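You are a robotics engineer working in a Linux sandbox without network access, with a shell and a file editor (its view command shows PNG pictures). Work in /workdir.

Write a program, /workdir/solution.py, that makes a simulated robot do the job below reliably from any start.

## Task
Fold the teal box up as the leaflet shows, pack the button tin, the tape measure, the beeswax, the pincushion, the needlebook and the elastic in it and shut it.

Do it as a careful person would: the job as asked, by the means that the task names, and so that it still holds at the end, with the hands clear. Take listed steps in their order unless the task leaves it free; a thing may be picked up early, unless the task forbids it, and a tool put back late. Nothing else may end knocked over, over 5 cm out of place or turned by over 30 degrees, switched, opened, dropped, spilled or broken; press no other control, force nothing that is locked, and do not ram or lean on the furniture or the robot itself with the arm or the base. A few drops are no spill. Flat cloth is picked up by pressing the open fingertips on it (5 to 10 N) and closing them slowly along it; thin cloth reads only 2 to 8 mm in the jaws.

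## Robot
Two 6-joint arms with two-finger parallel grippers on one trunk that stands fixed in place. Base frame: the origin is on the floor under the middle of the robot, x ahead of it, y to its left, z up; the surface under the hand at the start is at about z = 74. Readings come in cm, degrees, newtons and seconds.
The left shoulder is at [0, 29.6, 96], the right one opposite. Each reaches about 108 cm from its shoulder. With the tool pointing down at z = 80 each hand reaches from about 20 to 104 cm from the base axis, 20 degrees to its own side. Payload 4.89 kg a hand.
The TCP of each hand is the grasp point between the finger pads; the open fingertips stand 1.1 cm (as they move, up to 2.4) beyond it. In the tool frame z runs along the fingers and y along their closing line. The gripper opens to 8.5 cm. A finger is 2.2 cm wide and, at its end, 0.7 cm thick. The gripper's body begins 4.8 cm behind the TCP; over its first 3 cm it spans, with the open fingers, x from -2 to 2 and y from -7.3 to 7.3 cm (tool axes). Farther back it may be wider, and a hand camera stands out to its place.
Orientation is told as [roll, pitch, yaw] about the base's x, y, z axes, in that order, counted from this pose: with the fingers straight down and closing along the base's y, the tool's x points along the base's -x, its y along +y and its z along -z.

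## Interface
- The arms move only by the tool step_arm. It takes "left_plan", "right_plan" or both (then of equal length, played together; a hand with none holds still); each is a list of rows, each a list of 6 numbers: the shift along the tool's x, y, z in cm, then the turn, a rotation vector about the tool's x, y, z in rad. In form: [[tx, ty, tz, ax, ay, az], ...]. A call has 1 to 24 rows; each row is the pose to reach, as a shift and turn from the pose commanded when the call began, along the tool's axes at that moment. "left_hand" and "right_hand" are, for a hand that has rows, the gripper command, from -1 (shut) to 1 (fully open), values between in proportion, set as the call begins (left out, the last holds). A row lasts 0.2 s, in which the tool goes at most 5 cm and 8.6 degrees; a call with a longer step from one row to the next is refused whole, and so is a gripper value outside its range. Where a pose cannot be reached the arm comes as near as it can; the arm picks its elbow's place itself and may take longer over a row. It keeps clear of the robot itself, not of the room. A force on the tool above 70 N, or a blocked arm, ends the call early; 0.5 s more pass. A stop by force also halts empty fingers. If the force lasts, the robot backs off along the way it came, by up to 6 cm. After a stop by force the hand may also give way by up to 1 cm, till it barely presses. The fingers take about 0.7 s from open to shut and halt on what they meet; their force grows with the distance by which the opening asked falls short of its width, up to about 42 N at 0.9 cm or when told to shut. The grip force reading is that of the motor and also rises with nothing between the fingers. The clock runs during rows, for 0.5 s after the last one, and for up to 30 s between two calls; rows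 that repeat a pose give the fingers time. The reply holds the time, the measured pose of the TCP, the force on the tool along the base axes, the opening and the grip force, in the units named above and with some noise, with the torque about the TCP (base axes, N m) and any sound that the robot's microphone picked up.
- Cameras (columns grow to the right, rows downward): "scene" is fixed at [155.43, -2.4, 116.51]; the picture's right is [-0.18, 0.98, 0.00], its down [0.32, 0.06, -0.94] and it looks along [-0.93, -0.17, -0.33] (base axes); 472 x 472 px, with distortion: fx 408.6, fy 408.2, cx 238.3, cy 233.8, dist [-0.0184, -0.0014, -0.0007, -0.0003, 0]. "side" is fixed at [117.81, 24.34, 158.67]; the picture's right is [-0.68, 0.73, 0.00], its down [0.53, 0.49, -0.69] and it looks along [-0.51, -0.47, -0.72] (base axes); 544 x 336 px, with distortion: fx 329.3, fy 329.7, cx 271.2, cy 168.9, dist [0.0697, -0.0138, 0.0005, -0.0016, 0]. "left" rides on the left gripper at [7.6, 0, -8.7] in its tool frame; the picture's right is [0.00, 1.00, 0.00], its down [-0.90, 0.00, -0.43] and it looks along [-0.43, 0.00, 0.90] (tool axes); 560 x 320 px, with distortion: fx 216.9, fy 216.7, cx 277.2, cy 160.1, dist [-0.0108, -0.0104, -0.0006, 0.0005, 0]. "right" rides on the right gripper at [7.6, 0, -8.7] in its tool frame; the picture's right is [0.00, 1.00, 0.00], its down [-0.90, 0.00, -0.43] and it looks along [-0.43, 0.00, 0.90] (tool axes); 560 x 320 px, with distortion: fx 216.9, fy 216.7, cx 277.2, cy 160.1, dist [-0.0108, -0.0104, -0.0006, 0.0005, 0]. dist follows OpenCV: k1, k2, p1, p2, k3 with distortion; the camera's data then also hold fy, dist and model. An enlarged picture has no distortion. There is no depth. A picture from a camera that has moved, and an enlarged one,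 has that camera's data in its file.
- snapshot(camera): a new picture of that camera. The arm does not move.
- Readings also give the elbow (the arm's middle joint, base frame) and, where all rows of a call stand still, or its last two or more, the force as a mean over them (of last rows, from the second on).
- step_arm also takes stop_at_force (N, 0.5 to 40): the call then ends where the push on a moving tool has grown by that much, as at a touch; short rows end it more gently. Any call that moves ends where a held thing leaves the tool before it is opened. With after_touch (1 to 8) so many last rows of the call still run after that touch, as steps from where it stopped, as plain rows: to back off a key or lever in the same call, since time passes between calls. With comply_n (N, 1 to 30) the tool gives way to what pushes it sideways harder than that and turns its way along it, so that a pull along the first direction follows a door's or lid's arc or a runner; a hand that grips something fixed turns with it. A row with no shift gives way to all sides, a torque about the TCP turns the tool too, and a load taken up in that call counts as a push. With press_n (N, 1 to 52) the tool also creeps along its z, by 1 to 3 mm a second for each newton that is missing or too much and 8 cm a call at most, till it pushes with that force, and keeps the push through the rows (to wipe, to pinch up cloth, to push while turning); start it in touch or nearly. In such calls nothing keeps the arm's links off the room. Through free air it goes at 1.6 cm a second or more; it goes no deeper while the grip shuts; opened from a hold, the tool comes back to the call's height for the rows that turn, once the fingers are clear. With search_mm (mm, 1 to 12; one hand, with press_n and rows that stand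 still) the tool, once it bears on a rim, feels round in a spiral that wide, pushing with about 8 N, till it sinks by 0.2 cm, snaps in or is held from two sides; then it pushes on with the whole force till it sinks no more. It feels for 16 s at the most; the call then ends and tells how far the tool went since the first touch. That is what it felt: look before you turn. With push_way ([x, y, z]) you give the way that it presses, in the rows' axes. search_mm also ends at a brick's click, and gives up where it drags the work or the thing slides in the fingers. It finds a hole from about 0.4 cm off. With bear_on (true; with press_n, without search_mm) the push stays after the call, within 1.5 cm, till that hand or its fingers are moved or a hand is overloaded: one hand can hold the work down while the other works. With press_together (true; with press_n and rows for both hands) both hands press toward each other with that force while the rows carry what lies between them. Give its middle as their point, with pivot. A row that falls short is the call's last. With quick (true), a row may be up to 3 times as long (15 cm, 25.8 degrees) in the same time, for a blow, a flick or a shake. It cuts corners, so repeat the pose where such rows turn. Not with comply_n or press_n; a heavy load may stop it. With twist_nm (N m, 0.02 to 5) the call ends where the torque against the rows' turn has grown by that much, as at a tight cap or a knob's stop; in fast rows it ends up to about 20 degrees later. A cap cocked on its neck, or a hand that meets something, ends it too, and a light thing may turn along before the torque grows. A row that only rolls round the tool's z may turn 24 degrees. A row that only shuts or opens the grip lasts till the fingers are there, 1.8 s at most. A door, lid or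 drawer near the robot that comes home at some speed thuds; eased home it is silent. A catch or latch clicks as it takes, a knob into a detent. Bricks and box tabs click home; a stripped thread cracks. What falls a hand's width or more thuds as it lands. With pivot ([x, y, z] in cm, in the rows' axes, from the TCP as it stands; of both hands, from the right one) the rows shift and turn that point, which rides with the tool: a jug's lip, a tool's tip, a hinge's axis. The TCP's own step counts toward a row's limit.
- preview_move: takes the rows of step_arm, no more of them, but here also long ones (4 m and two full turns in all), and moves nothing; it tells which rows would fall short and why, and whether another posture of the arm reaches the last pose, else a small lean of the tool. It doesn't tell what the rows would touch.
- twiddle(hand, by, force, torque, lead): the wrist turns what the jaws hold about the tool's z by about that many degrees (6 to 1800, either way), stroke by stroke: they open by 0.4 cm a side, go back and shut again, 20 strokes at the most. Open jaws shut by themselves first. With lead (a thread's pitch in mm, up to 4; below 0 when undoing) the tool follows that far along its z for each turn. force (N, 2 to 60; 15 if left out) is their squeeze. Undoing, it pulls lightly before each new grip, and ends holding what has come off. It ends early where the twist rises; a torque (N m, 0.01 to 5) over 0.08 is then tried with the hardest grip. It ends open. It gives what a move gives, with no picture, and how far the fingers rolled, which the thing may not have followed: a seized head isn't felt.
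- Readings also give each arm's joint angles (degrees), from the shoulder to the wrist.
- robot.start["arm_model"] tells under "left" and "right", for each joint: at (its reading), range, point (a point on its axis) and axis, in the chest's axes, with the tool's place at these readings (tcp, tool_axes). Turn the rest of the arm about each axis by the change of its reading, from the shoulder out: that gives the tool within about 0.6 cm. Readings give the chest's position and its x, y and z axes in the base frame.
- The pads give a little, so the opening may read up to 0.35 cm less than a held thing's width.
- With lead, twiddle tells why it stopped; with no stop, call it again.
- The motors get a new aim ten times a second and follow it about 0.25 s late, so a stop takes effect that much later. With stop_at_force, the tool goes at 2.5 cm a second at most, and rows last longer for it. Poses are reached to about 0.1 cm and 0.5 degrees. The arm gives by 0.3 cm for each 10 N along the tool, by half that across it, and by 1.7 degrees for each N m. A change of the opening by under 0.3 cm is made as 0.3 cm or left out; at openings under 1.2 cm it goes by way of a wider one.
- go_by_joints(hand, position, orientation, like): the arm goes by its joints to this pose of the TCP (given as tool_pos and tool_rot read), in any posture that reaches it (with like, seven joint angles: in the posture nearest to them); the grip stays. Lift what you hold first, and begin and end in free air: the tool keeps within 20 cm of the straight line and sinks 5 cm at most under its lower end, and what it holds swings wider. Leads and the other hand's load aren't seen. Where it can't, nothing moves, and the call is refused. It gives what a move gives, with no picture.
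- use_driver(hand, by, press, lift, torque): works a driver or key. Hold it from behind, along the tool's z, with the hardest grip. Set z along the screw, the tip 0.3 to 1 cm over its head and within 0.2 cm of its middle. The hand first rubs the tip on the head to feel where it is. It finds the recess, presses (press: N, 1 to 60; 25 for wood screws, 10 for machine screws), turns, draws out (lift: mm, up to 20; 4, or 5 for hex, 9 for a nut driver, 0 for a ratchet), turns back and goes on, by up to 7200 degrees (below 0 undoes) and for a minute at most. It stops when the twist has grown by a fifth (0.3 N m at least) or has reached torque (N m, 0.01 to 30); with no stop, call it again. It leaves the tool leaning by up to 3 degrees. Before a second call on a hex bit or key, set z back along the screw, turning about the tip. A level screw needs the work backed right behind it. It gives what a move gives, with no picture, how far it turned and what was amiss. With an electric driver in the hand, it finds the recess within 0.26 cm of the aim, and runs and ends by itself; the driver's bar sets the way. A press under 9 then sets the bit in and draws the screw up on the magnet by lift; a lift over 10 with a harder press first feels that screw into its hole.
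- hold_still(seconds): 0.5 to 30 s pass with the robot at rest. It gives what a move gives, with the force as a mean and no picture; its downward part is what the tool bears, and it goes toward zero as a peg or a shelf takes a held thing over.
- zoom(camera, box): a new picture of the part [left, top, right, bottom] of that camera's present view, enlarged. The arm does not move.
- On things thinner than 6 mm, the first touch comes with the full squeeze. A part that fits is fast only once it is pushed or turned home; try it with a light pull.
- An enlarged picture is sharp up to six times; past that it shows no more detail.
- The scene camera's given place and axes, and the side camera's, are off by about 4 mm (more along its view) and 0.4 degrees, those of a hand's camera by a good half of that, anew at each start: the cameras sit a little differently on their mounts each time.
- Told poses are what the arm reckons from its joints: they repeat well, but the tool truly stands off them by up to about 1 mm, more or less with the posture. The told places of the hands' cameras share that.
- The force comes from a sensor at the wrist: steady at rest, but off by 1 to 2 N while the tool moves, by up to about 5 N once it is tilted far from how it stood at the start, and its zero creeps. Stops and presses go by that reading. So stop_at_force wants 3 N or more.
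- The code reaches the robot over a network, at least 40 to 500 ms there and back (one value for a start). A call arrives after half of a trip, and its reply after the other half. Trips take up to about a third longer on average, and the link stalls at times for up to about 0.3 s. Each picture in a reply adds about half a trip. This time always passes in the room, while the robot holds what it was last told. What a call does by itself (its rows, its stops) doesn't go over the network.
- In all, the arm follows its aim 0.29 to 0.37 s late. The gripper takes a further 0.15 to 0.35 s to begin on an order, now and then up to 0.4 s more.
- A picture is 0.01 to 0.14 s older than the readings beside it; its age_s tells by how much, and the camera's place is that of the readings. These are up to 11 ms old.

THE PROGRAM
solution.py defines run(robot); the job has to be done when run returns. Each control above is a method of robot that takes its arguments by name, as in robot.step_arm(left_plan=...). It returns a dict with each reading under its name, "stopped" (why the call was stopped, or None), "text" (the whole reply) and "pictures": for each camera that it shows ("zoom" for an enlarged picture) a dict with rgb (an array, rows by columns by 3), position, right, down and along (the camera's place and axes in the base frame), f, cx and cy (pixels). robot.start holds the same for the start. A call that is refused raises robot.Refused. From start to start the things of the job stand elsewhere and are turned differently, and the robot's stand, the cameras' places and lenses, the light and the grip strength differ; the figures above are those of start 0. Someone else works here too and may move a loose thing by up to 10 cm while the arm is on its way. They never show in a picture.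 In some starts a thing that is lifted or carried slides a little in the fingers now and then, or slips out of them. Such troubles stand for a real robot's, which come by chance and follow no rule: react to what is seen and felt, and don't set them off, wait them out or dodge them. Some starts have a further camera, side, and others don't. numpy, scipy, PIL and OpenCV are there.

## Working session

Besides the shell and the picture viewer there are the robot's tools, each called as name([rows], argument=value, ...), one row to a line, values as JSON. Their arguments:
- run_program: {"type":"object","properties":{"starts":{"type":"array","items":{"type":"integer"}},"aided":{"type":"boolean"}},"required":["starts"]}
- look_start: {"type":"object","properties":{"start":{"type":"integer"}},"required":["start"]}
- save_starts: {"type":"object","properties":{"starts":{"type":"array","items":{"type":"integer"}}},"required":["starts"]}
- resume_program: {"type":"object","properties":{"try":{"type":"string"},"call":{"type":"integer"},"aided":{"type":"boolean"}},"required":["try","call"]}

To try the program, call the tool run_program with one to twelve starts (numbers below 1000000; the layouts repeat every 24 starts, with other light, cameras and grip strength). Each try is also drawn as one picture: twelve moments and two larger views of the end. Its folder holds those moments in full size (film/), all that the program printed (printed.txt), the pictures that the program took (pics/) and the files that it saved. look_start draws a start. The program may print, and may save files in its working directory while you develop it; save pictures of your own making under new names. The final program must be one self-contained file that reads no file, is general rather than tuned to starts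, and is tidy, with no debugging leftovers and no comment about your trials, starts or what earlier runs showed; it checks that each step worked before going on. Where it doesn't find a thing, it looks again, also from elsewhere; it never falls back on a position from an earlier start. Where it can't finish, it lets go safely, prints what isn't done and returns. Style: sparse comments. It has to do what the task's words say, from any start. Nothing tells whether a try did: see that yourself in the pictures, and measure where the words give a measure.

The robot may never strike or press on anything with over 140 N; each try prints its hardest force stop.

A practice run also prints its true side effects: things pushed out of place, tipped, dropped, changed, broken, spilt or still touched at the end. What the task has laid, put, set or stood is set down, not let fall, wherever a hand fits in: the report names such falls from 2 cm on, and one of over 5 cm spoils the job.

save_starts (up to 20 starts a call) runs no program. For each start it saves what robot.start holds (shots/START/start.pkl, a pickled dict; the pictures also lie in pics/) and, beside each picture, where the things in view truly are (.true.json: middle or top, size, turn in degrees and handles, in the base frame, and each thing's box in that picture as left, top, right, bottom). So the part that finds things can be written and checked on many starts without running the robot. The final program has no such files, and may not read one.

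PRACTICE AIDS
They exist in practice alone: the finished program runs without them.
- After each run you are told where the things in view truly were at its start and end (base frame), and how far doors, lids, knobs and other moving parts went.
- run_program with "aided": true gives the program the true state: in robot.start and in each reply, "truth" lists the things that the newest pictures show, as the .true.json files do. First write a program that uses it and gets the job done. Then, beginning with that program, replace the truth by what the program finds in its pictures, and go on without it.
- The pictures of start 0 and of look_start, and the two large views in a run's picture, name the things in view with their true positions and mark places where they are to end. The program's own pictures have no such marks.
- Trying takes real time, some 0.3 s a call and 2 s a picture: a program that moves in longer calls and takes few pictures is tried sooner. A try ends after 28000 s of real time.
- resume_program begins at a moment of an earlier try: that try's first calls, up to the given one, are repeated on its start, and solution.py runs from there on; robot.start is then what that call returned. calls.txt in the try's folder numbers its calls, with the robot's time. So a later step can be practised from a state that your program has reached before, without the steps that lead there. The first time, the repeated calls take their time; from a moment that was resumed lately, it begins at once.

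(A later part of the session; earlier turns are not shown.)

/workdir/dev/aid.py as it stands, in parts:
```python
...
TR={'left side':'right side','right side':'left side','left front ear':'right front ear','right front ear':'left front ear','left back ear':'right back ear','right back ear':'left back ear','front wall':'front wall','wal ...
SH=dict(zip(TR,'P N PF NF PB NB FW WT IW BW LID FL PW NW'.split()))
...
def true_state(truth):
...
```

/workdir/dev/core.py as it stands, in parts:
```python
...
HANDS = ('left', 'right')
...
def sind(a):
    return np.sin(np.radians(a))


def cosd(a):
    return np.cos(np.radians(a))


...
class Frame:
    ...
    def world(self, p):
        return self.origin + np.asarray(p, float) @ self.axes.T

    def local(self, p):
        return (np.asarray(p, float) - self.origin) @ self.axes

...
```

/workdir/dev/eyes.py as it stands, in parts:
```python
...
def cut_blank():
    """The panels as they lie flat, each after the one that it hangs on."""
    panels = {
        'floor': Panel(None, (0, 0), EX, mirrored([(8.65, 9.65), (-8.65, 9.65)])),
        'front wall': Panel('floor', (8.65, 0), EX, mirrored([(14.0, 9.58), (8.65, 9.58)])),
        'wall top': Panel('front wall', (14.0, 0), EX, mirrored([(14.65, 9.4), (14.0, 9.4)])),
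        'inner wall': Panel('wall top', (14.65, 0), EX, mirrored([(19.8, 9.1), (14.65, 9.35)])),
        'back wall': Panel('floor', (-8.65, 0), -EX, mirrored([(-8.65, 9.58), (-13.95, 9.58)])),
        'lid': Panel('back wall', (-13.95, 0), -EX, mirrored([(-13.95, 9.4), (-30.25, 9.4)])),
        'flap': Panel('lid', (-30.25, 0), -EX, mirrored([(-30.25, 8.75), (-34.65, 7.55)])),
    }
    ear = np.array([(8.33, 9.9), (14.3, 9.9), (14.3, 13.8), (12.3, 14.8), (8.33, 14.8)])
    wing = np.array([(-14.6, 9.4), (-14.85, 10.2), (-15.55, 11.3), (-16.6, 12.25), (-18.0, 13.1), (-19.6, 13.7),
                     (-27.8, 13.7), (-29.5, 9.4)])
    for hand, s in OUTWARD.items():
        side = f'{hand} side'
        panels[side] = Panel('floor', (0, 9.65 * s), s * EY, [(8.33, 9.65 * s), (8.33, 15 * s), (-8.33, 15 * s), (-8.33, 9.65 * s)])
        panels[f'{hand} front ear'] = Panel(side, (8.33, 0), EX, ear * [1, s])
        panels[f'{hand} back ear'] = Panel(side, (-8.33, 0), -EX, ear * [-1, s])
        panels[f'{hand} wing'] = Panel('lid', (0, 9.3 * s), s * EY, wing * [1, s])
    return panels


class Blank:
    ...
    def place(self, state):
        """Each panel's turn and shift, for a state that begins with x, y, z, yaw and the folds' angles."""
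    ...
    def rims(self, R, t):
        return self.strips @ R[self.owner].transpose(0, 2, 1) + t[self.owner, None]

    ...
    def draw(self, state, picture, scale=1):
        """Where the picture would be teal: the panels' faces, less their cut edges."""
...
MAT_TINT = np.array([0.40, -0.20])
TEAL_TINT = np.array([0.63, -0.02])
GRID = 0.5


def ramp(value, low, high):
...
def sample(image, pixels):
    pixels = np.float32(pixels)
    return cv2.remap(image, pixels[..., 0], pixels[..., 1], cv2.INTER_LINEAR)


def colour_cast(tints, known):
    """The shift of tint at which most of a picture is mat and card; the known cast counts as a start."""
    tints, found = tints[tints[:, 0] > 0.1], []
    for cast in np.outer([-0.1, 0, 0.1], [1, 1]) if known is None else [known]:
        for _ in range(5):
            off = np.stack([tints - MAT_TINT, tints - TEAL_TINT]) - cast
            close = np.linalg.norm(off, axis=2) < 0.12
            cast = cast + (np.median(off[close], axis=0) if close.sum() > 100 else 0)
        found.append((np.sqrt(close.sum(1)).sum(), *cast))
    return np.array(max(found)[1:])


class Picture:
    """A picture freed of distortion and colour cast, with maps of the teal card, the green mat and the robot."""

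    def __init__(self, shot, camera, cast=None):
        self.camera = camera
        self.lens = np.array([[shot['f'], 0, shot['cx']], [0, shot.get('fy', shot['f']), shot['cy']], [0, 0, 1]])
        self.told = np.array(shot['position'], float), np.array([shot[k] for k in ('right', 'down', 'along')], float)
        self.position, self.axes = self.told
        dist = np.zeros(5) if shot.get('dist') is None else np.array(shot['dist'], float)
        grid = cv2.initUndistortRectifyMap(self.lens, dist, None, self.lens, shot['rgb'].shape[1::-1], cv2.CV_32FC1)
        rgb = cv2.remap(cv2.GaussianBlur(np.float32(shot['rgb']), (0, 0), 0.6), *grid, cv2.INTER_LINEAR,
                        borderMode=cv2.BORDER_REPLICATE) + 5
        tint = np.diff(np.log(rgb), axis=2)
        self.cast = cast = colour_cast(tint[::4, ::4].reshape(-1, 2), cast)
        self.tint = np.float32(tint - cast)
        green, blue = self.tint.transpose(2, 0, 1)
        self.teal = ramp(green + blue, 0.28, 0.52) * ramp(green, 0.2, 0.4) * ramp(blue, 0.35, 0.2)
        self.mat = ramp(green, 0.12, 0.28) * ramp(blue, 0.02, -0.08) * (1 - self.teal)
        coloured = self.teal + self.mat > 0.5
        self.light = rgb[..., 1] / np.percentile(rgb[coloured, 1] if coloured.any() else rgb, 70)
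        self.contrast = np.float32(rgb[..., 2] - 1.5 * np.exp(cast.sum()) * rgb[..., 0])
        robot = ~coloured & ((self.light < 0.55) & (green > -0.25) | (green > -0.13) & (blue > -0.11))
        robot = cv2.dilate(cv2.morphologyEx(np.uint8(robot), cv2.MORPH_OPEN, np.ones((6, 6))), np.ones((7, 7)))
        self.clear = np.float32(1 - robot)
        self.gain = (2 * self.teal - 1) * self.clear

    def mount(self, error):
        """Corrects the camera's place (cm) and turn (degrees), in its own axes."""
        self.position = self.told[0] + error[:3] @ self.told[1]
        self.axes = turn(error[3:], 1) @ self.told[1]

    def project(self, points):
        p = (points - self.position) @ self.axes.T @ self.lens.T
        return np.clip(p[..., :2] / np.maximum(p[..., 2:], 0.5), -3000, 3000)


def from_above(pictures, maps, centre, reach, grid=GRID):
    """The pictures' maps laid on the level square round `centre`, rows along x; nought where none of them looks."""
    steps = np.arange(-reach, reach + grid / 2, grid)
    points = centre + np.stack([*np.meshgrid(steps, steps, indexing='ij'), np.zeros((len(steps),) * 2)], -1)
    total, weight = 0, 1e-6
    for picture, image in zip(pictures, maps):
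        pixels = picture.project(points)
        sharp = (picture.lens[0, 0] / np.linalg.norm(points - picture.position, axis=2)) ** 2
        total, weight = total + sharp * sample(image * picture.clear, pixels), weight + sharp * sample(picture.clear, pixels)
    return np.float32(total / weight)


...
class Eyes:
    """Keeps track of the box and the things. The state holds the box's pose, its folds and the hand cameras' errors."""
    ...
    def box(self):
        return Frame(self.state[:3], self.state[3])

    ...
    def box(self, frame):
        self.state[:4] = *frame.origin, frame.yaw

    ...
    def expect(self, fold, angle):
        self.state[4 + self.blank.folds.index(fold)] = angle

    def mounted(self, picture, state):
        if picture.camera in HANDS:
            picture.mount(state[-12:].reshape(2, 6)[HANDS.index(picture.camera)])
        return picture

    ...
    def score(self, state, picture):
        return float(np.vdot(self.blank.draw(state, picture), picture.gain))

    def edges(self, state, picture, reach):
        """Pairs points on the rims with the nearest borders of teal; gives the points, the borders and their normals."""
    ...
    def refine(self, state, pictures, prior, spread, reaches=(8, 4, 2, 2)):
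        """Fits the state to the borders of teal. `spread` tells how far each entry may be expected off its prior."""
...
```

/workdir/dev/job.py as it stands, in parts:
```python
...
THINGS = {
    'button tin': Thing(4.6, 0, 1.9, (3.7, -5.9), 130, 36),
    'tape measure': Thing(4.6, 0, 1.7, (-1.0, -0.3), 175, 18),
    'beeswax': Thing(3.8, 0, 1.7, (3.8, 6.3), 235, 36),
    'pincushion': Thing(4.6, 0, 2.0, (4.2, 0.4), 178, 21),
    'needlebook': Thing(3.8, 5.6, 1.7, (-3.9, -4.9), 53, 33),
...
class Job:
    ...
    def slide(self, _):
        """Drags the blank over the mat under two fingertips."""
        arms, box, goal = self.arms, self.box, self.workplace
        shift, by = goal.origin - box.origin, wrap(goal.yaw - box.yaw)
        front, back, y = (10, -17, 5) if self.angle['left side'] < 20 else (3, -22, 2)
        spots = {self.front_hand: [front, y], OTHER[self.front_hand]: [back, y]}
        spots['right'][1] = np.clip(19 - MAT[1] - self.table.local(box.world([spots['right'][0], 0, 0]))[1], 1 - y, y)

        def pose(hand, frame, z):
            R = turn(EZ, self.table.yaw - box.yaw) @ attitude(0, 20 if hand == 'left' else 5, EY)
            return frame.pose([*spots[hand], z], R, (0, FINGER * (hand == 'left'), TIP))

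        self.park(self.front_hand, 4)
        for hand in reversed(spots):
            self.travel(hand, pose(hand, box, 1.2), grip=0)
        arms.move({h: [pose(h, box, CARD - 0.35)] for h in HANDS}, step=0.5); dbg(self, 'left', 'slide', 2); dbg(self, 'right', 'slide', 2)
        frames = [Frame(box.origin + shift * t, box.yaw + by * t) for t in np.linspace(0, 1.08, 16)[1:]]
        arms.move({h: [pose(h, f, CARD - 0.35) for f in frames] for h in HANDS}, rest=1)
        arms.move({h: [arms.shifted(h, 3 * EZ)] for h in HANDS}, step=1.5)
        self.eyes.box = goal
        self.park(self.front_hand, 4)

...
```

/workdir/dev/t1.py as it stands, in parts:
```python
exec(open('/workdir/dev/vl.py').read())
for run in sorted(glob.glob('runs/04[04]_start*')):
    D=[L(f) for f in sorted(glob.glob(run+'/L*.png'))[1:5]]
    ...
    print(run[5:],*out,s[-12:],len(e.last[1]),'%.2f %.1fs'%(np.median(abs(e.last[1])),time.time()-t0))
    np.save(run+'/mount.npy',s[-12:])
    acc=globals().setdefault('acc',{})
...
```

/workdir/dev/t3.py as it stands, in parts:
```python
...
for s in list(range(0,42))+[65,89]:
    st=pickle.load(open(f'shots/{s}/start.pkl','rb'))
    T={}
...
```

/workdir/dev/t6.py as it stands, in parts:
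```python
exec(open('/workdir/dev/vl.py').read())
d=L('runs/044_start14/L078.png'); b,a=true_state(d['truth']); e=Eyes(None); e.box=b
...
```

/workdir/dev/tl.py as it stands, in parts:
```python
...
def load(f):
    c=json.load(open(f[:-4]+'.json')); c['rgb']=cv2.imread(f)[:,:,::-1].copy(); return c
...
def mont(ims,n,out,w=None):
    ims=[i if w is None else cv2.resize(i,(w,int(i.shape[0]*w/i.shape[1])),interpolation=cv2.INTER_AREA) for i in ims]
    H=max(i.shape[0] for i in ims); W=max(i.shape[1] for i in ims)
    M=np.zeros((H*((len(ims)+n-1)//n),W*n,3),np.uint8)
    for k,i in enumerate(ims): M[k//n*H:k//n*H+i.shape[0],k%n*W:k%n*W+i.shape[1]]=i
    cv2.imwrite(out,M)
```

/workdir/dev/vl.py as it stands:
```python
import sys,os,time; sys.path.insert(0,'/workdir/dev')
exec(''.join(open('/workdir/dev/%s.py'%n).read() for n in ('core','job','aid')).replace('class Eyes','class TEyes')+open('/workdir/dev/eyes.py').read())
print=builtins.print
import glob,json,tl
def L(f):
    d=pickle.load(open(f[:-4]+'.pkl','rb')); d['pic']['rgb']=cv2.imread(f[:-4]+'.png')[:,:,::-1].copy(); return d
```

```bash
cd /workdir && python3 - <<'P'
s=open('dev/eyes.py').read()
old=s[s.index("        self.cast = cast = colour_cast"):s.index("        self.tint = np.float32")]
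s=s.replace(old,"""        self.cast = cast = colour_cast(tint[::4, ::4].reshape(-1, 2)) if cast is None else cast
""")
old=s[s.index("def colour_cast"):s.index("class Picture:")]
s=s.replace(old,'''def colour_cast(tints):
    """The shift of tint that explains most of a picture as mat and card."""
    tints, found = tints[tints[:, 0] > 0.1], []
    for cast in np.outer([-0.1, 0, 0.1], [1, 1]):
        for _ in range(5):
            off = np.stack([tints - MAT_TINT, tints - TEAL_TINT]) - cast
            close = np.linalg.norm(off, axis=2) < 0.12
            cast = cast + (np.median(off[close], axis=0) if close.sum() > 100 else 0)
        found.append((np.sqrt(close.sum(1)).sum(), *cast))
    return np.array(max(found)[1:])


''')
s+='''
    def shift_to_fit(self, state, picture, steps):
        """Moves and turns the box as long as that makes it cover more teal."""
        best = self.score(state, picture)
        for step in steps:
            for _ in range(12):
                trials = np.tile(state, (len(NEIGHBOURS), 1))
                trials[:, [0, 1, 3]] += step * NEIGHBOURS
                scores = [self.score(trial, picture) for trial in trials]
                if max(scores) <= best:
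                    break
                state, best = trials[np.argmax(scores)], max(scores)
        return state

    def bend_to_fit(self, state, picture, folds):
        """Tries each fold through its range. One that was not worked on needs more proof to change."""
        for k in folds:
            likely = np.array([self.state[k], self.before[k]])
            worked = np.ptp(likely) > 0
            angles = np.r_[state[k], likely, np.arange(-45 if 'ear' in self.blank.folds[k - 4] else 0, 130, 3)]
            trials = np.tile(state, (len(angles), 1))
            trials[:, k] = angles
            off = np.abs(angles[:, None] - likely)
            price = (off + [0, 20]).min(1) if worked else 2.5 * off[:, 0] + 150 * (off[:, 0] > 0) * (likely[0] < 5)
            state = trials[np.argmax([self.score(trial, picture) for trial in trials] - price)]
        return state

    def track(self, picture):
        folds = np.arange(4, len(self.state) - 12)
        worked = folds[(self.state != self.before)[folds]]
        state = self.bend_to_fit(self.state, picture, worked)
        state = self.shift_to_fit(state, picture, (2, 0.8, 0.3))
        for _ in range(2):
            state = self.bend_to_fit(state, picture, folds)
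            spread = self.spread(place=0.5, folds=3.0)
            spread[folds[np.abs(state[folds]) < 5]] = 0
            state = self.refine(state, [picture], state, spread, (3, 2))
        self.state, self.before = state, state.copy()
'''
s=s.replace("GRID = 0.5\n","GRID = 0.5\nNEIGHBOURS = np.array([(x, y, 3 * a) for x in (-1, 0, 1) for y in (-1, 0, 1) for a in (-1, 0, 1) if x or y or a])\n")
open('dev/eyes.py','w').write(s)
P
cat > dev/t7.py <<'E'
exec(open('/workdir/dev/vl.py').read())
def over(e,p,d,name):
    im=cv2.resize(d['pic']['rgb'][:,:,::-1],None,fx=2,fy=2,interpolation=cv2.INTER_CUBIC).copy(); m=e.blank.draw(e.state,p,2)
    im[cv2.morphologyEx(m,cv2.MORPH_GRADIENT,np.ones((2,2)))>0]=(0,0,255); cv2.putText(im,name,(4,24),0,.8,(255,0,0),2); return im
rng=np.random.default_rng(0); ims={}
for run in sys.argv[1:] or sorted(glob.glob('runs/04[04]_start*')):
    F=sorted(glob.glob(run+'/L*.png')); D=[L(f) for f in F]
    e=Eyes(None); e.box,last=true_state(D[0]['truth']); last={k:0. for k in TR}
    pics=[Picture(d['pic'],d['cam']) for d in D[1:5]]; cast={p.camera:p.cast for p in pics}
    e.state=e.refine(e.state,pics,e.state,e.spread(3,0,0,0.25)); e.before=e.state.copy(); worst=np.zeros(3); T=[]
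    for f,d in zip(F,D):
        if d['tag']!='look': continue
        b,a=true_state(d['truth'])
        if b and np.linalg.norm(b.origin-e.box.origin)>1.2: e.box=Frame(b.origin+np.r_[rng.normal(0,1.5,2),0],b.yaw+rng.normal(0,5))
        for k,v in d['prior'].items():
            if v!=last[k]: e.expect(k,v)
        last={**d['prior'],**a}
        p=e.mounted(Picture(d['pic'],d['cam'],cast[d['cam']]),e.state); t0=time.time(); e.track(p); T.append(time.time()-t0)
        err=np.r_[b.local(e.box.origin)[:2],e.box.yaw-b.yaw] if b else np.zeros(3)
        bad=' '.join('%s=%.0f(%.0f%s)'%(SH[k],v,last[k],'' if k in a else '?') for k,v in e.angles.items() if abs(v-last[k])>4.5)
        worst=np.maximum(worst,abs(err))
        if bad or (abs(err)>[.2,.2,.7]).any(): print('  ',f[-7:-4],err,bad)
        ims[f]=over(e,p,d,f[5:-4])
    print(run,worst,'%.1fs'%np.mean(T))
pickle.dump(ims,open('/tmp/ims.pkl','wb'))
E
python3 dev/t7.py runs/044_start14 runs/044_start8 runs/044_start3
```

```text
   032 [-0.03  0.06 -0.06] P=22(14)
   068 [-0.06 -0.25 -0.71] 
   100 [ 0.02 -0.15 -0.63] WT=87(93?)
   126 [-0.05 -0.08 -0.26] WT=90(85)
   131 [-0.04 -0.2  -0.7 ] 
   145 [-0.09 -0.24 -0.37] 
   183 [ 0.   -0.23 -0.4 ] 
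   206 [-0.1  -0.22 -0.22] 
runs/044_start14 [0.15 0.25 0.71] 1.8s
   080 [-0.1  -0.3  -0.62] 
   105 [-0.14 -0.14 -0.04] WT=88(93?)
   113 [-0.13 -0.23 -0.42] WT=84(93?)
   133 [-0.03 -0.09 -0.03] WT=90(82) IW=90(97)
   138 [-0.11 -0.2  -0.12] N=92(88?)
   152 [-0.22 -0.17 -0.1 ] N=93(88?)
   190 [-0.18 -0.27 -0.62] FL=54(49?)
   211 [-0.12 -0.02 -0.12] BW=23(29?) FL=54(49?)
   227 [-0.09 -0.04 -0.12] BW=23(29?) FL=54(49?)
   247 [-0.09  0.05 -0.09] BW=22(29?) FL=54(49?)
   264 [-0.11  0.03 -0.09] BW=22(29?) FL=54(49?)
   280 [-0.12  0.07 -0.1 ] BW=22(29?) FL=54(49?)
   296 [-0.09 -0.01 -0.04] BW=23(29?) FL=54(49?)
runs/044_start8 [0.22 0.3  0.62] 1.8s
   041 [-0.14  0.28  0.66] 
   067 [-0.11  0.02  0.06] NB=-28(0?)
   093 [-0.13 -0.02  0.2 ] WT=88(93?)
   100 [-0.13 -0.11 -0.15] WT=85(93?)
   120 [-0.04 -0.03  0.22] WT=90(83) IW=90(96)
   139 [-0.13 -0.16 -0.27] N=93(88?)
   171 [-0.2   0.04  0.1 ] 
   191 [-0.2   0.08  0.24] 
runs/044_start3 [0.2  0.28 0.66] 2.0s
```

```bash
cd /workdir && python3 - <<'P'
import sys; sys.path.insert(0,'dev')
from tl import *
I=pickle.load(open('/tmp/ims.pkl','rb'))
K=['runs/044_start14/L%03d.png'%n for n in (32,68,93,100,126,169,183,206,310)]
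mont([I[k][:, 200:960] for k in K],3,'dev/a.png',600)
P
```

```text
(no output)
```

View /workdir/dev/a.png

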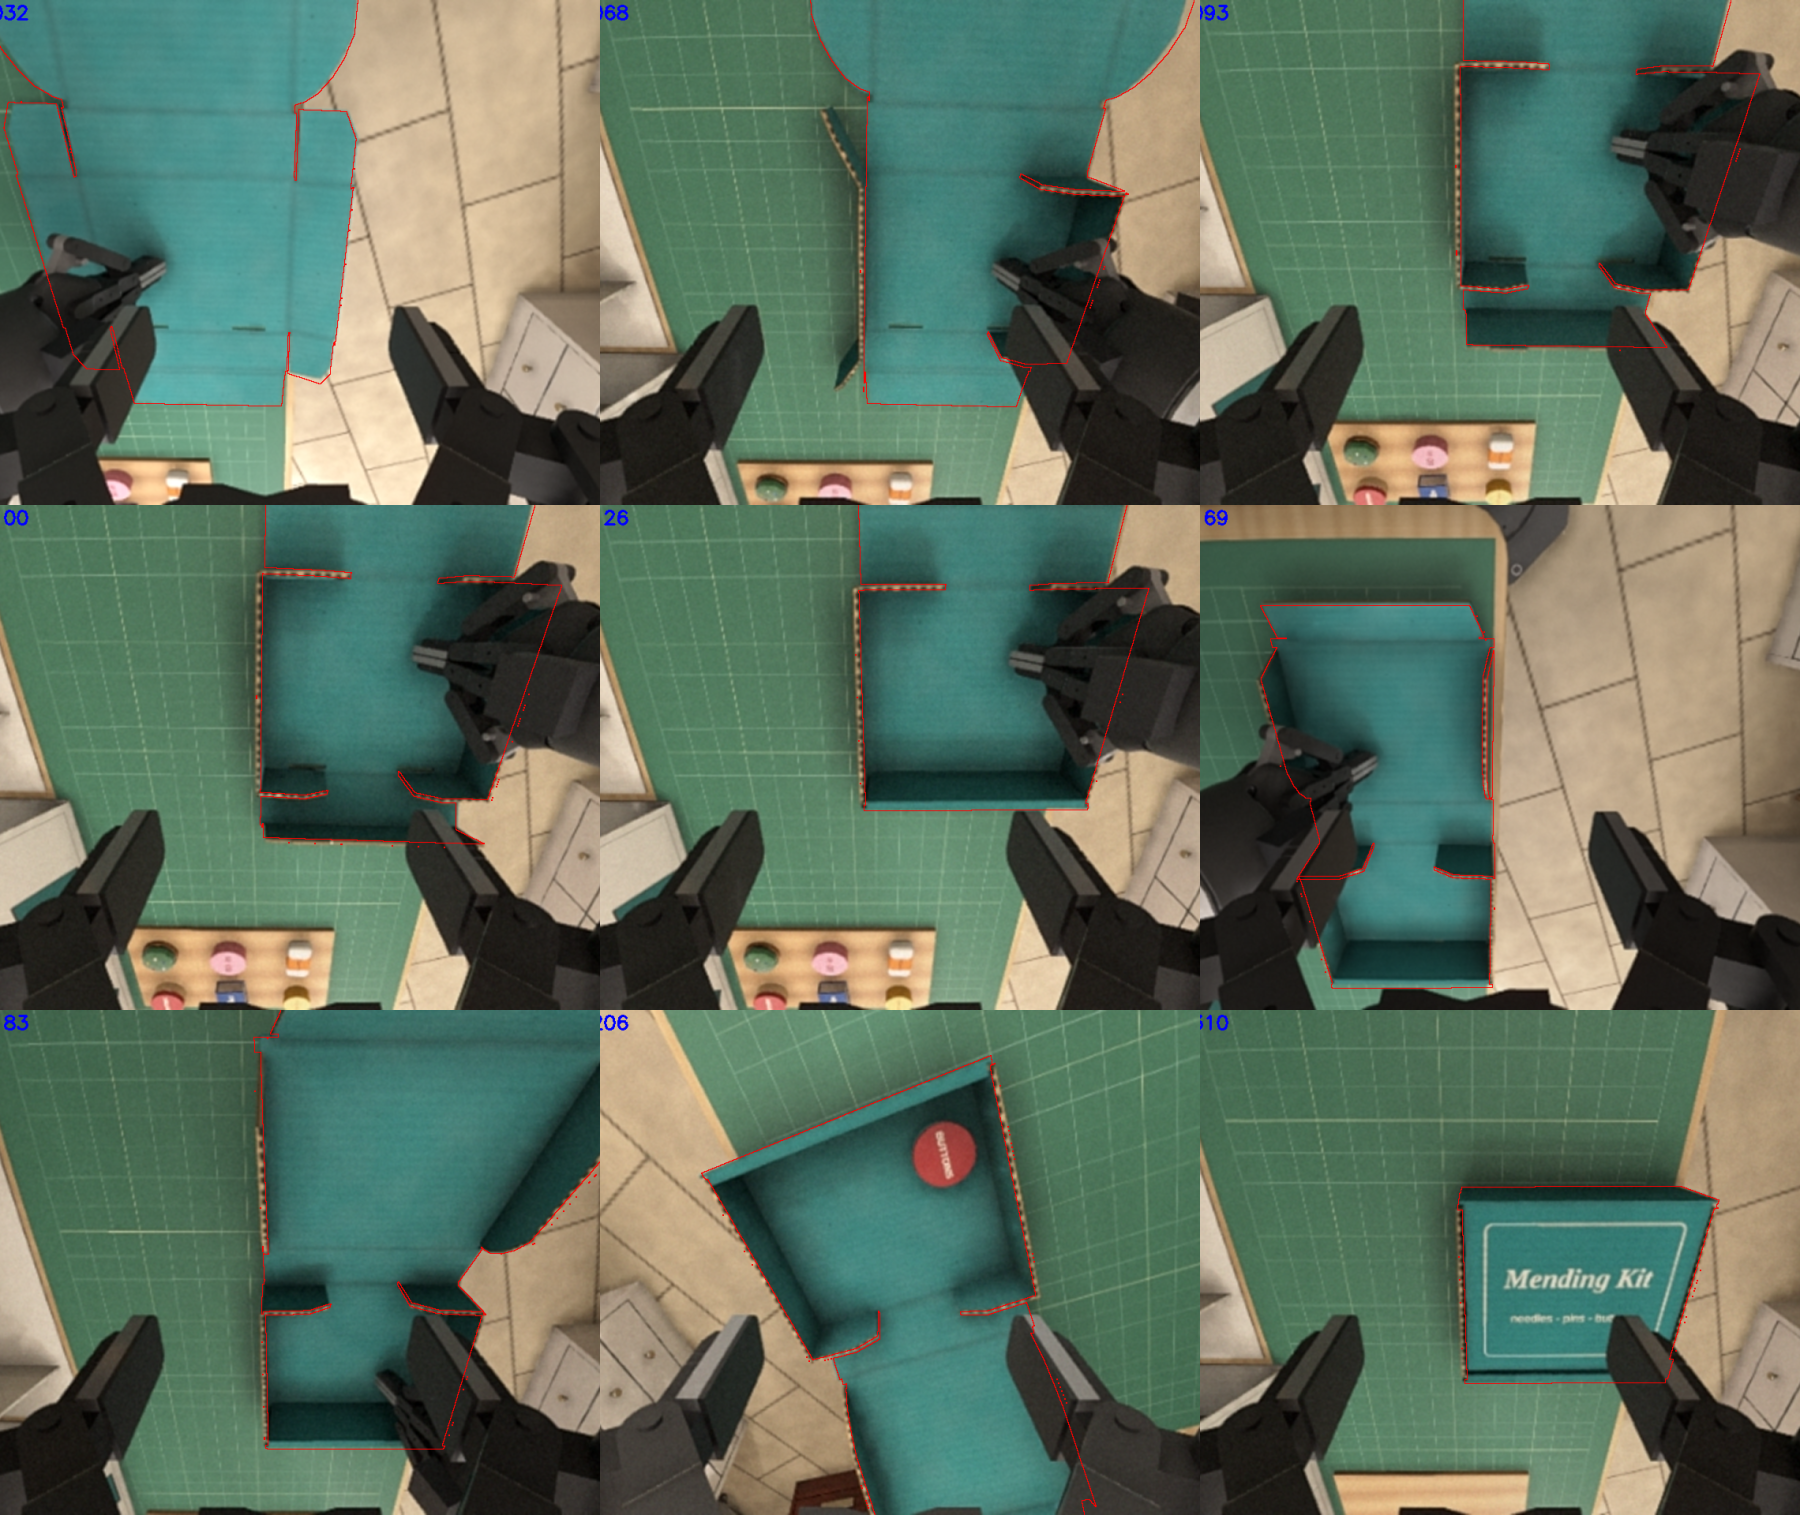

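```bash
cd /workdir && cat > dev/t8.py <<'E'
exec(open('/workdir/dev/vl.py').read())
acc={}; errs={}
for run in sorted(glob.glob('runs/04[04]_start*')):
    F=sorted(glob.glob(run+'/L*.png')); D=[L(f) for f in F]
    e=Eyes(None); e.box,last=true_state(D[0]['truth']); tb=e.box
    pics=[Picture(d['pic'],d['cam']) for d in D[1:5]]; cast={p.camera:p.cast for p in pics}
    e.state=e.refine(e.state,pics,e.state,e.spread(3,0,0,0.25)); last={k:0. for k in TR}; e.before=e.state.copy()
    for f,d in zip(F,D):
        if d['tag']!='look': continue
        b,a=true_state(d['truth'])
        if not b: continue
        e.box=b
        for k,v in d['prior'].items():
            if v!=last[k]: e.expect(k,v)
        last={**d['prior'],**a}
        p=e.mounted(Picture(d['pic'],d['cam'],cast[d['cam']]),e.state); e.track(p)
        stage=('flat' if last['left side']<20 else 'side' if last['front wall']<80 else 'front' if last['back wall']<10 else 'pack')+d['cam'][0]
        errs.setdefault(stage,[]).append(np.r_[b.local(e.box.origin)[:2],e.box.yaw-b.yaw])
        s=e.state.copy(); e.box=b
        for k,v in a.items(): e.expect(k,v)
        i,bo,n=e.edges(e.state,p,3); R,t=e.blank.place(e.state)
        mid=e.blank.rims(R,t).reshape(-1,2,3).mean(1)[i]; m=-((p.project(mid)-bo)*n).sum(1)*np.linalg.norm(mid-p.position,axis=1)/217
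        for j,v in zip(i,m):
            nm=list(e.blank.panels)[e.blank.owner[j//2]]
            if nm in a or nm=='floor': acc.setdefault((nm.replace('left ','').replace('right ',''),a.get(nm,0)>40,abs(e.blank.normals[j//2][0]).round(1),j%2,d['cam'][0]==nm[0]),[]).append(v)
        e.state=s
for k,v in sorted(acc.items()):
    if len(v)>60: print(*k,len(v),'%.2f'%np.median(v),end=' | ')
print()
for k,v in sorted(errs.items()): print(k,len(v),np.mean(v,0),np.std(v,0))
E
python3 dev/t8.py
```

```text
back ear False 0.0 0 True 114 -0.17 | back ear False 0.0 1 False 218 -0.07 | back ear False 0.0 1 True 138 -0.07 | back ear False 0.4 1 False 78 -0.06 | back ear False 1.0 0 False 113 -0.01 | back ear False 1.0 1 False 155 0.07 | back ear False 1.0 1 True 66 -0.03 | back ear True 0.0 0 False 80 -0.10 | back ear True 0.0 0 True 377 -0.11 | back ear True 0.0 1 False 134 -0.07 | back ear True 0.0 1 True 433 -0.05 | back ear True 0.4 0 False 97 -0.05 | back ear True 0.4 0 True 199 -0.13 | back ear True 0.4 1 False 70 -0.08 | back ear True 0.4 1 True 211 -0.08 | back ear True 1.0 0 False 237 -0.05 | back ear True 1.0 1 False 187 -0.19 | back wall False 0.0 0 False 563 0.08 | back wall False 0.0 1 False 867 0.03 | back wall False 1.0 1 False 89 -0.03 | flap False 0.3 0 False 142 0.05 | flap False 0.3 1 False 288 0.04 | flap False 1.0 0 False 441 0.14 | flap False 1.0 1 False 468 0.11 | flap True 1.0 1 False 65 -0.05 | floor False 0.0 0 False 341 0.07 | floor False 0.0 1 False 68 -0.02 | floor False 1.0 0 False 91 -0.04 | floor False 1.0 1 False 102 -0.03 | front ear True 0.0 0 True 113 -0.08 | front ear True 0.0 1 True 114 -0.15 | front ear True 0.4 0 True 71 -0.08 | front ear True 0.4 1 True 71 -0.20 | front ear True 1.0 0 False 87 -0.27 | front ear True 1.0 1 False 71 -0.05 | front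 wall False 0.0 0 False 80 0.02 | front wall False 0.0 1 False 109 0.06 | front wall True 0.0 0 False 183 -0.13 | front wall True 1.0 0 False 621 -0.11 | inner wall False 0.0 0 False 95 0.09 | inner wall False 0.0 1 False 97 0.06 | inner wall False 1.0 1 False 286 0.03 | lid False 0.0 0 True 77 -0.02 | lid False 0.0 1 True 123 -0.03 | side False 0.0 0 True 170 -0.01 | side False 0.0 1 False 341 -0.06 | side False 0.0 1 True 182 -0.06 | side True 0.0 0 True 77 -0.00 | side True 0.0 1 False 316 -0.11 | side True 0.0 1 True 1204 -0.01 | side True 1.0 0 True 198 -0.05 | wall top True 1.0 0 False 280 -0.05 | wing False 0.0 0 True 86 0.10 | wing False 0.0 1 False 62 -0.13 | wing False 0.0 1 True 113 0.04 | wing True 0.0 0 True 137 -0.04 | wing True 0.0 1 False 154 -0.08 | wing True 0.0 1 True 239 -0.11 | wing True 0.4 1 True 77 -0.14 | wing True 0.5 1 True 75 -0.12 | wing True 0.9 1 False 126 -0.13 | wing True 0.9 1 True 143 -0.11 | 
flatl 17 [ 0.   -0.   -0.13] [0.09 0.04 0.19]
frontl 30 [-0.06  0.04  0.03] [0.09 0.06 0.21]
frontr 33 [-0.1  -0.09 -0.24] [0.08 0.11 0.23]
packr 25 [-0.05 -0.13 -0.21] [0.07 0.09 0.16]
sidel 20 [-0.    0.07  0.04] [0.08 0.05 0.2 ]
sider 36 [-0.06 -0.09 -0.21] [0.09 0.1  0.24]
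```

```bash
cd /workdir && python3 - <<'P'
import sys; sys.path.insert(0,'dev')
from tl import *
def pk(f): return pickle.load(open(f[:-4]+'.pkl','rb'))
F=[f for f in sorted(glob.glob('runs/044_start8/L*.png')) if pk(f)['tag'] not in('look','survey')]
print([(f[-7:-4],pk(f)['tag'][:3]) for f in F])
mont([cv2.imread(f) for f in F if pk(f)['tag']!='things' or f in (F[0],F[-1],F[-4])][:15],3,'dev/a.png')
import json
for t in pk(F[0])['truth']:
    if t['name'].split()[0] in ('button','tape','beeswax','pincushion','needlebook','elastic'): print(t)
P
```

```text
[('195', 'thi'), ('197', 'but'), ('200', 'but'), ('210', 'thi'), ('213', 'tap'), ('216', 'tap'), ('226', 'thi'), ('232', 'bee'), ('235', 'bee'), ('246', 'thi'), ('249', 'pin'), ('252', 'pin'), ('263', 'thi'), ('266', 'nee'), ('269', 'nee'), ('279', 'thi'), ('282', 'ela'), ('285', 'ela'), ('295', 'thi')]
{'name': 'button tin', 'centre': [107.0, -36.0, 75.9], 'size': [4.6, 4.5, 1.9], 'yaw': -180.0, 'tilt': 0, 'foot_top_z': [74.9, 76.8]}
{'name': 'tape measure', 'centre': [98.0, -27.0, 75.8], 'size': [4.6, 4.5, 1.7], 'yaw': -180.0, 'tilt': 0, 'foot_top_z': [74.9, 76.6]}
{'name': 'beeswax', 'centre': [107.0, -18.0, 75.8], 'size': [3.8, 3.7, 1.7], 'yaw': -180.0, 'tilt': 0, 'foot_top_z': [74.9, 76.6]}
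{'name': 'pincushion', 'centre': [98.0, -36.0, 75.9], 'size': [4.6, 4.5, 2.0], 'yaw': -180.0, 'tilt': 0, 'foot_top_z': [74.9, 76.9]}
{'name': 'needlebook', 'centre': [107.0, -27.0, 75.8], 'size': [5.6, 3.8, 1.7], 'yaw': -176.0, 'tilt': 0, 'foot_top_z': [74.9, 76.6]}
{'name': 'elastic', 'centre': [98.0, -18.0, 75.8], 'size': [5.6, 3.0, 1.7], 'yaw': 177.0, 'tilt': 0, 'foot_top_z': [74.9, 76.6]}
```

View /workdir/dev/a.png

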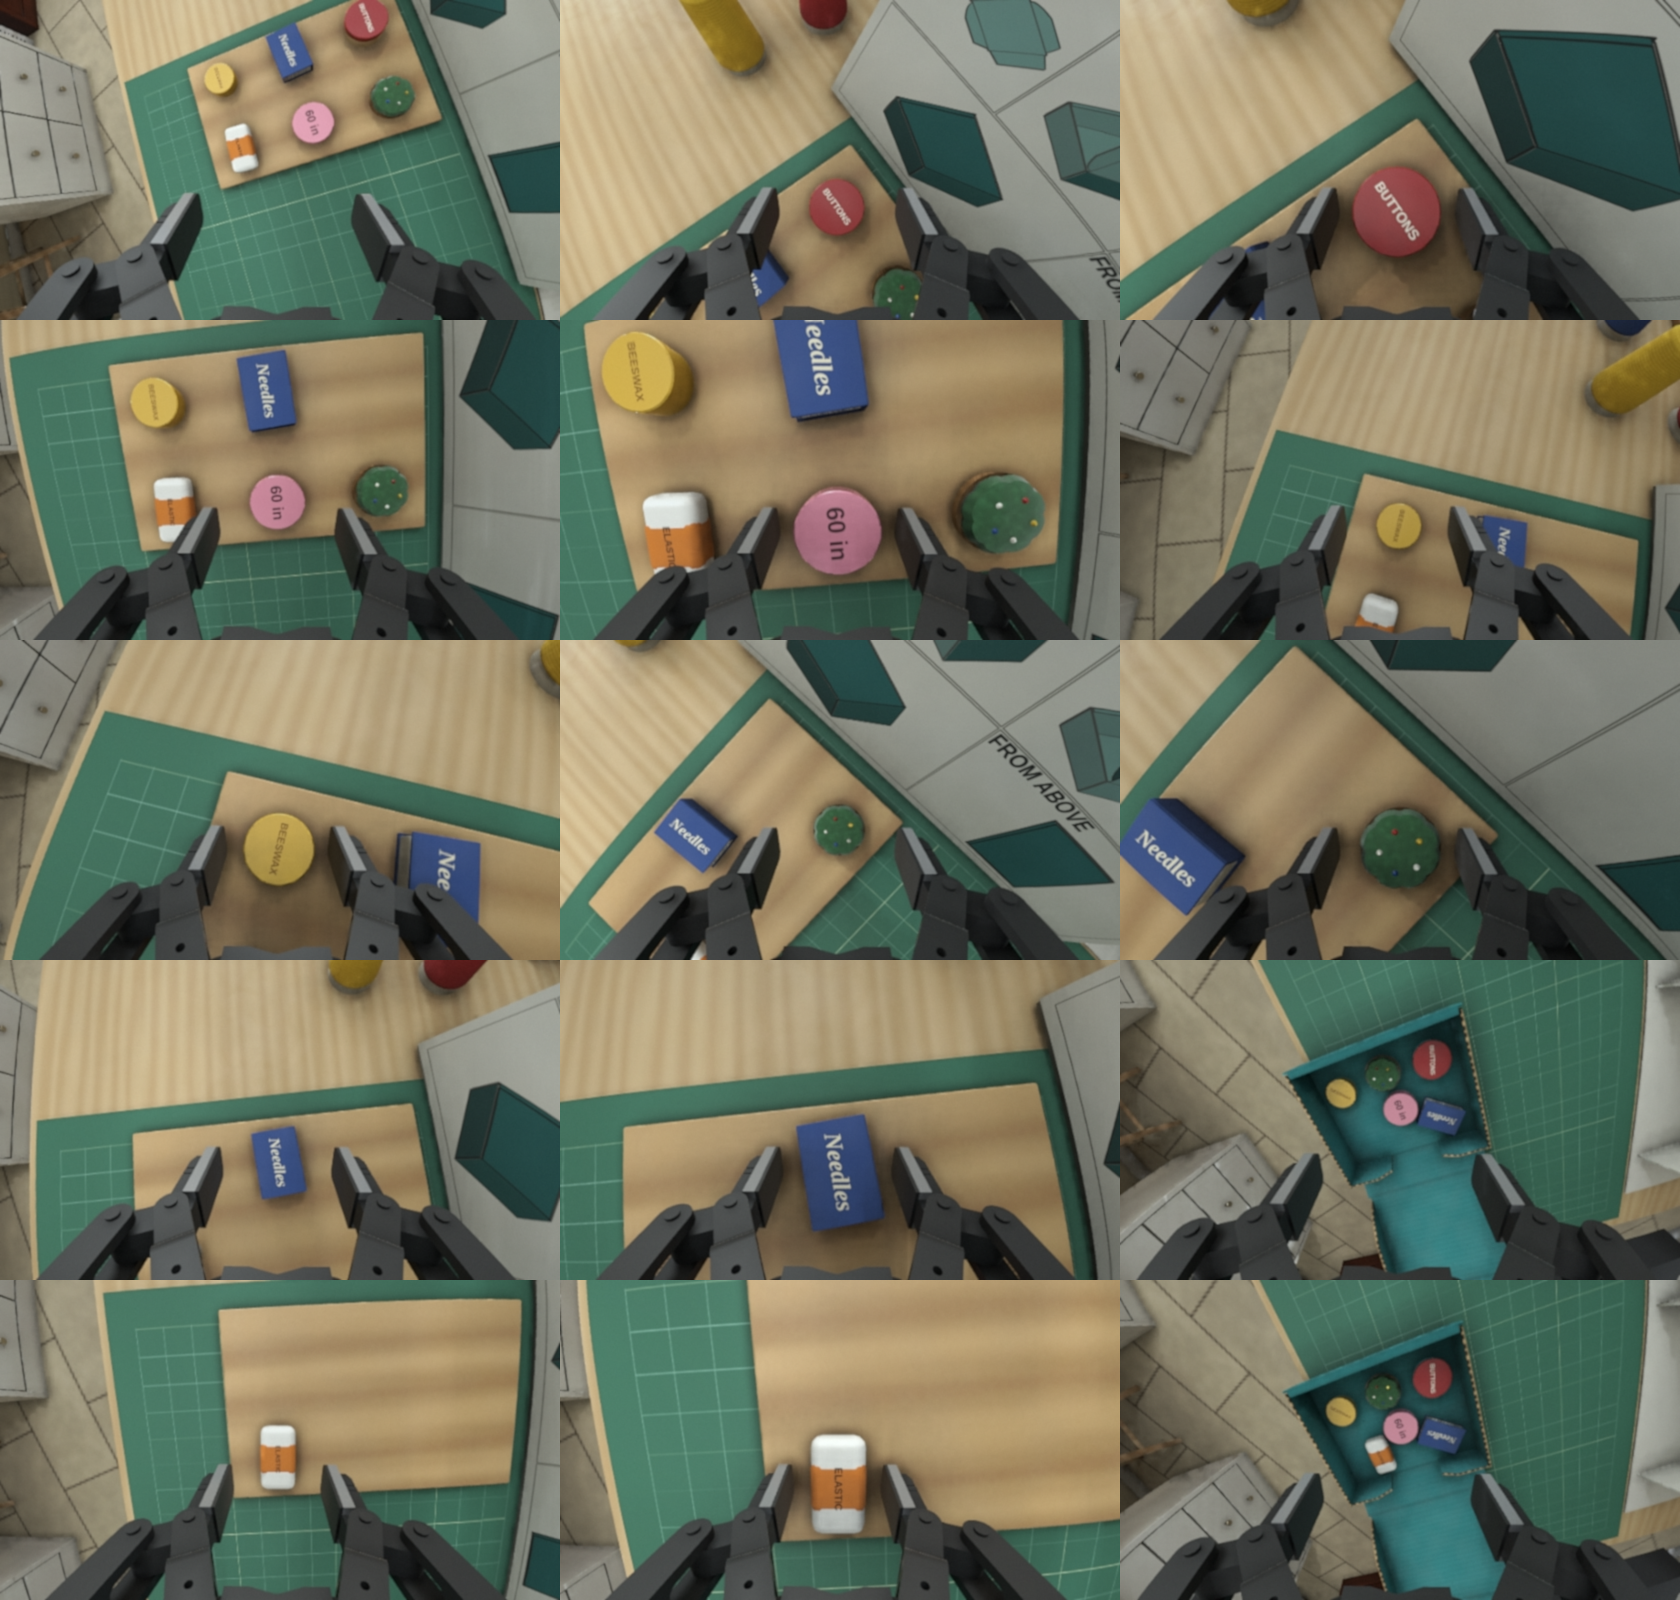

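```bash
cd /workdir && cat > dev/t9.py <<'E'
exec(open('/workdir/dev/vl.py').read())
acc={}
def add(p,truth,tag):
    for t in truth:
        n=t['name']
        if n in THINGS:
            f=Frame([*t['centre'][:2],t['foot_top_z'][1]-.1],t['yaw'])
            if n=='elastic': sets={'band':[[0,y,0] for y in(-.9,-.7,.7,.9)]+[[x,y,0] for x in(-.6,.6) for y in (-.8,.8)],'white':[[x,y,0] for x in(-2,2) for y in(-.5,0,.5)]}
            else: sets={n:[[1.2*cosd(a),1.2*sind(a),0] for a in range(0,360,30)]}
            if n=='tape measure' and t['foot_top_z'][0]>74.7: sets['wood']=[[4.5,y,-1.7] for y in (-4.5,4.5)]+[[-4.5,y,-1.7] for y in (-4.5,4.5)]
            for k,P in sets.items():
                uv=p.project(f.world(P))
                if (uv<3).any() or (uv>np.array(p.teal.shape[::-1])-4).any(): continue
                v=np.c_[sample(p.tint,uv[None])[0],sample(p.light,uv[None])[0]]
                acc.setdefault((k,tag),[]).append(np.median(v,0))
for run in sorted(glob.glob('runs/04[04]_start*')):
    F=sorted(glob.glob(run+'/L*.png')); D=[L(f) for f in F]
    cast={d['cam']:Picture(d['pic'],d['cam']).cast for d in D[1:5]}; m=np.load(run+'/mount.npy')
    for d in D[1:]:
        if d['tag'] in ('look',): continue
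        p=Picture(d['pic'],d['cam'],cast[d['cam']]); p.mount(m.reshape(2,6)[HANDS.index(d['cam'])]); add(p,d['truth'],'L')
for s in range(42):
    st=pickle.load(open(f'shots/{s}/start.pkl','rb'))
    for c in ('side',):
        J=json.load(open(f'shots/{s}/pics/000_{c}.true.json')); J=J if isinstance(J,list) else J['things']
        add(Picture(st['pictures'][c],c),J,'S')
for k,v in sorted(acc.items()): print(k,len(v),*np.percentile(v,[12,50,88],axis=0))
E
python3 dev/t9.py
```

```text
Traceback (most recent call last):
  File "/workdir/dev/t9.py", line 21, in <module>
    p=Picture(d['pic'],d['cam'],cast[d['cam']]); p.mount(m.reshape(2,6)[HANDS.index(d['cam'])]); add(p,d['truth'],'L')
                                ~~~~^^^^^^^^^^
KeyError: 'scene'
```

```bash
cd /workdir && sed -i "s/if d\['tag'\] in ('look',): continue/if d['tag'] in ('look',) or d['cam'] not in HANDS: continue/" dev/t9.py && python3 dev/t9.py
```

```text
('band', 'L') 52 [-0.51 -0.72  1.04] [-0.45 -0.61  1.07] [-0.38 -0.53  1.1 ]
('band', 'S') 42 [-0.48 -0.65  1.02] [-0.43 -0.57  1.07] [-0.36 -0.41  1.14]
('beeswax', 'L') 53 [-0.23 -0.68  1.34] [-0.19 -0.59  1.49] [-0.06 -0.42  1.57]
('beeswax', 'S') 42 [-0.24 -0.77  1.4 ] [-0.21 -0.67  1.48] [-0.17 -0.57  1.54]
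('button tin', 'L') 49 [-0.84 -0.08  0.24] [-0.7  -0.03  0.59] [-0.01 -0.02  0.76]
('button tin', 'S') 42 [-0.82 -0.08  0.6 ] [-0.69 -0.05  0.71] [-0.62 -0.04  0.82]
('needlebook', 'L') 64 [0.01 0.08 0.63] [0.14 0.34 0.79] [0.19 0.4  0.88]
('needlebook', 'S') 42 [0.05 0.2  0.76] [0.1  0.3  0.82] [0.15 0.34 0.94]
('pincushion', 'L') 55 [ 0.01 -0.37  0.24] [ 0.18 -0.28  0.85] [ 0.35 -0.09  0.99]
('pincushion', 'S') 42 [ 0.02 -0.35  0.82] [ 0.19 -0.31  0.91] [ 0.27 -0.28  0.98]
('tape measure', 'L') 56 [-0.42 -0.02  0.42] [-0.35  0.08  1.26] [-0.14  0.09  1.31]
('tape measure', 'S') 42 [-0.42  0.06  1.18] [-0.4   0.08  1.25] [-0.34  0.09  1.29]
('white', 'L') 52 [-0.06 -0.07  1.56] [-0.03 -0.05  1.75] [ 0.02 -0.01  1.85]
('white', 'S') 42 [-0.12 -0.15  1.49] [-0.06 -0.08  1.8 ] [-0.02 -0.05  1.88]
('wood', 'L') 45 [-0.14 -0.35  0.48] [-0.09 -0.29  0.88] [ 0.05 -0.16  0.92]
('wood', 'S') 42 [-0.14 -0.32  0.96] [-0.03 -0.29  1.05] [ 0.08 -0.26  1.09]
```

```bash
cd /workdir && cat > dev/t10.py <<'E'
exec(open('/workdir/dev/vl.py').read())
acc={}
for run in sorted(glob.glob('runs/04[04]_start*')):
    F=sorted(glob.glob(run+'/L*.png')); D=[L(f) for f in F]
    cast={d['cam']:Picture(d['pic'],d['cam']).cast for d in D[1:5]}; m=np.load(run+'/mount.npy'); o={}
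    for d in D[1:]:
        if d['tag'] not in THINGS or d['cam'] not in HANDS: continue
        p=Picture(d['pic'],d['cam'],cast[d['cam']]); p.mount(m.reshape(2,6)[HANDS.index(d['cam'])])
        for t in d['truth']:
            n=t['name']
            if n!=d['tag']: continue
            f=Frame([*t['centre'][:2],t['foot_top_z'][1]-.1],t['yaw'])
            if n=='elastic': sets={'band':[[0,y,0] for y in(-.9,-.7,.7,.9)]+[[x,y,0] for x in(-.6,.6) for y in (-.8,.8)],'white':[[x,y,0] for x in(-2,2) for y in(-.5,0,.5)]}
            else: sets={n:[[1.4*cosd(a),1.4*sind(a),0] for a in range(0,360,30)]}
            if n=='tape measure': sets['wood']=[[4.5,y,-1.7] for y in (-4.5,4.5,0)]
            for k,P in sets.items():
                uv=p.project(f.world(P)); v=np.c_[sample(p.tint,uv[None])[0],sample(p.light,uv[None])[0]]; o[k]=np.median(v,0)
    for k,v in o.items(): acc.setdefault(k,[]).append(v)
for k,v in acc.items(): print(k,*v)
J=json.load(open('shots/0/pics/000_scene.true.json')); J=J if isinstance(J,list) else J['things']
print([(t['name'],t['centre'],t.get('size')) for t in J if 'teal' not in t['name'] and t['name'] not in THINGS])
E
python3 dev/t10.py
```

```text
button tin [-0.69 -0.02  0.72] [-0.74 -0.03  0.67] [-0.64 -0.03  0.88] [-0.74 -0.01  0.94]
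tape measure [-0.44  0.1   1.21] [-0.34  0.09  1.1 ] [-0.43  0.1   0.9 ] [-0.49  0.11  0.96]
wood [ 0.39 -0.2   0.8 ] [ 0.36 -0.2   0.69] [ 0.36 -0.2   0.62] [ 0.33 -0.2   0.61]
beeswax [-0.21 -0.7   1.46] [-0.14 -0.62  1.36] [-0.18 -0.63  1.26] [-0.24 -0.68  1.31]
pincushion [ 0.38 -0.4   0.83] [ 0.39 -0.4   0.82] [ 0.36 -0.37  0.81] [ 0.36 -0.37  0.93]
needlebook [0.22 0.41 0.75] [0.2 0.4 0.7] [0.19 0.4  0.61] [0.19 0.42 0.63]
band [-0.49 -0.7   0.8 ] [-0.54 -0.69  0.84]
white [-0.01 -0.04  1.46] [-0.06 -0.05  1.56]
[('helicopter leaflet', [48.0, -48.9, 87.3], [42.0, 19.3, 26.5]), ('lower rotor', [62.5, -62.3, 74.7], [26.8, 2.6, 1.4]), ('helicopter frame', [56.5, -68.5, 75.8], [21.4, 4.7, 3.6])]
```

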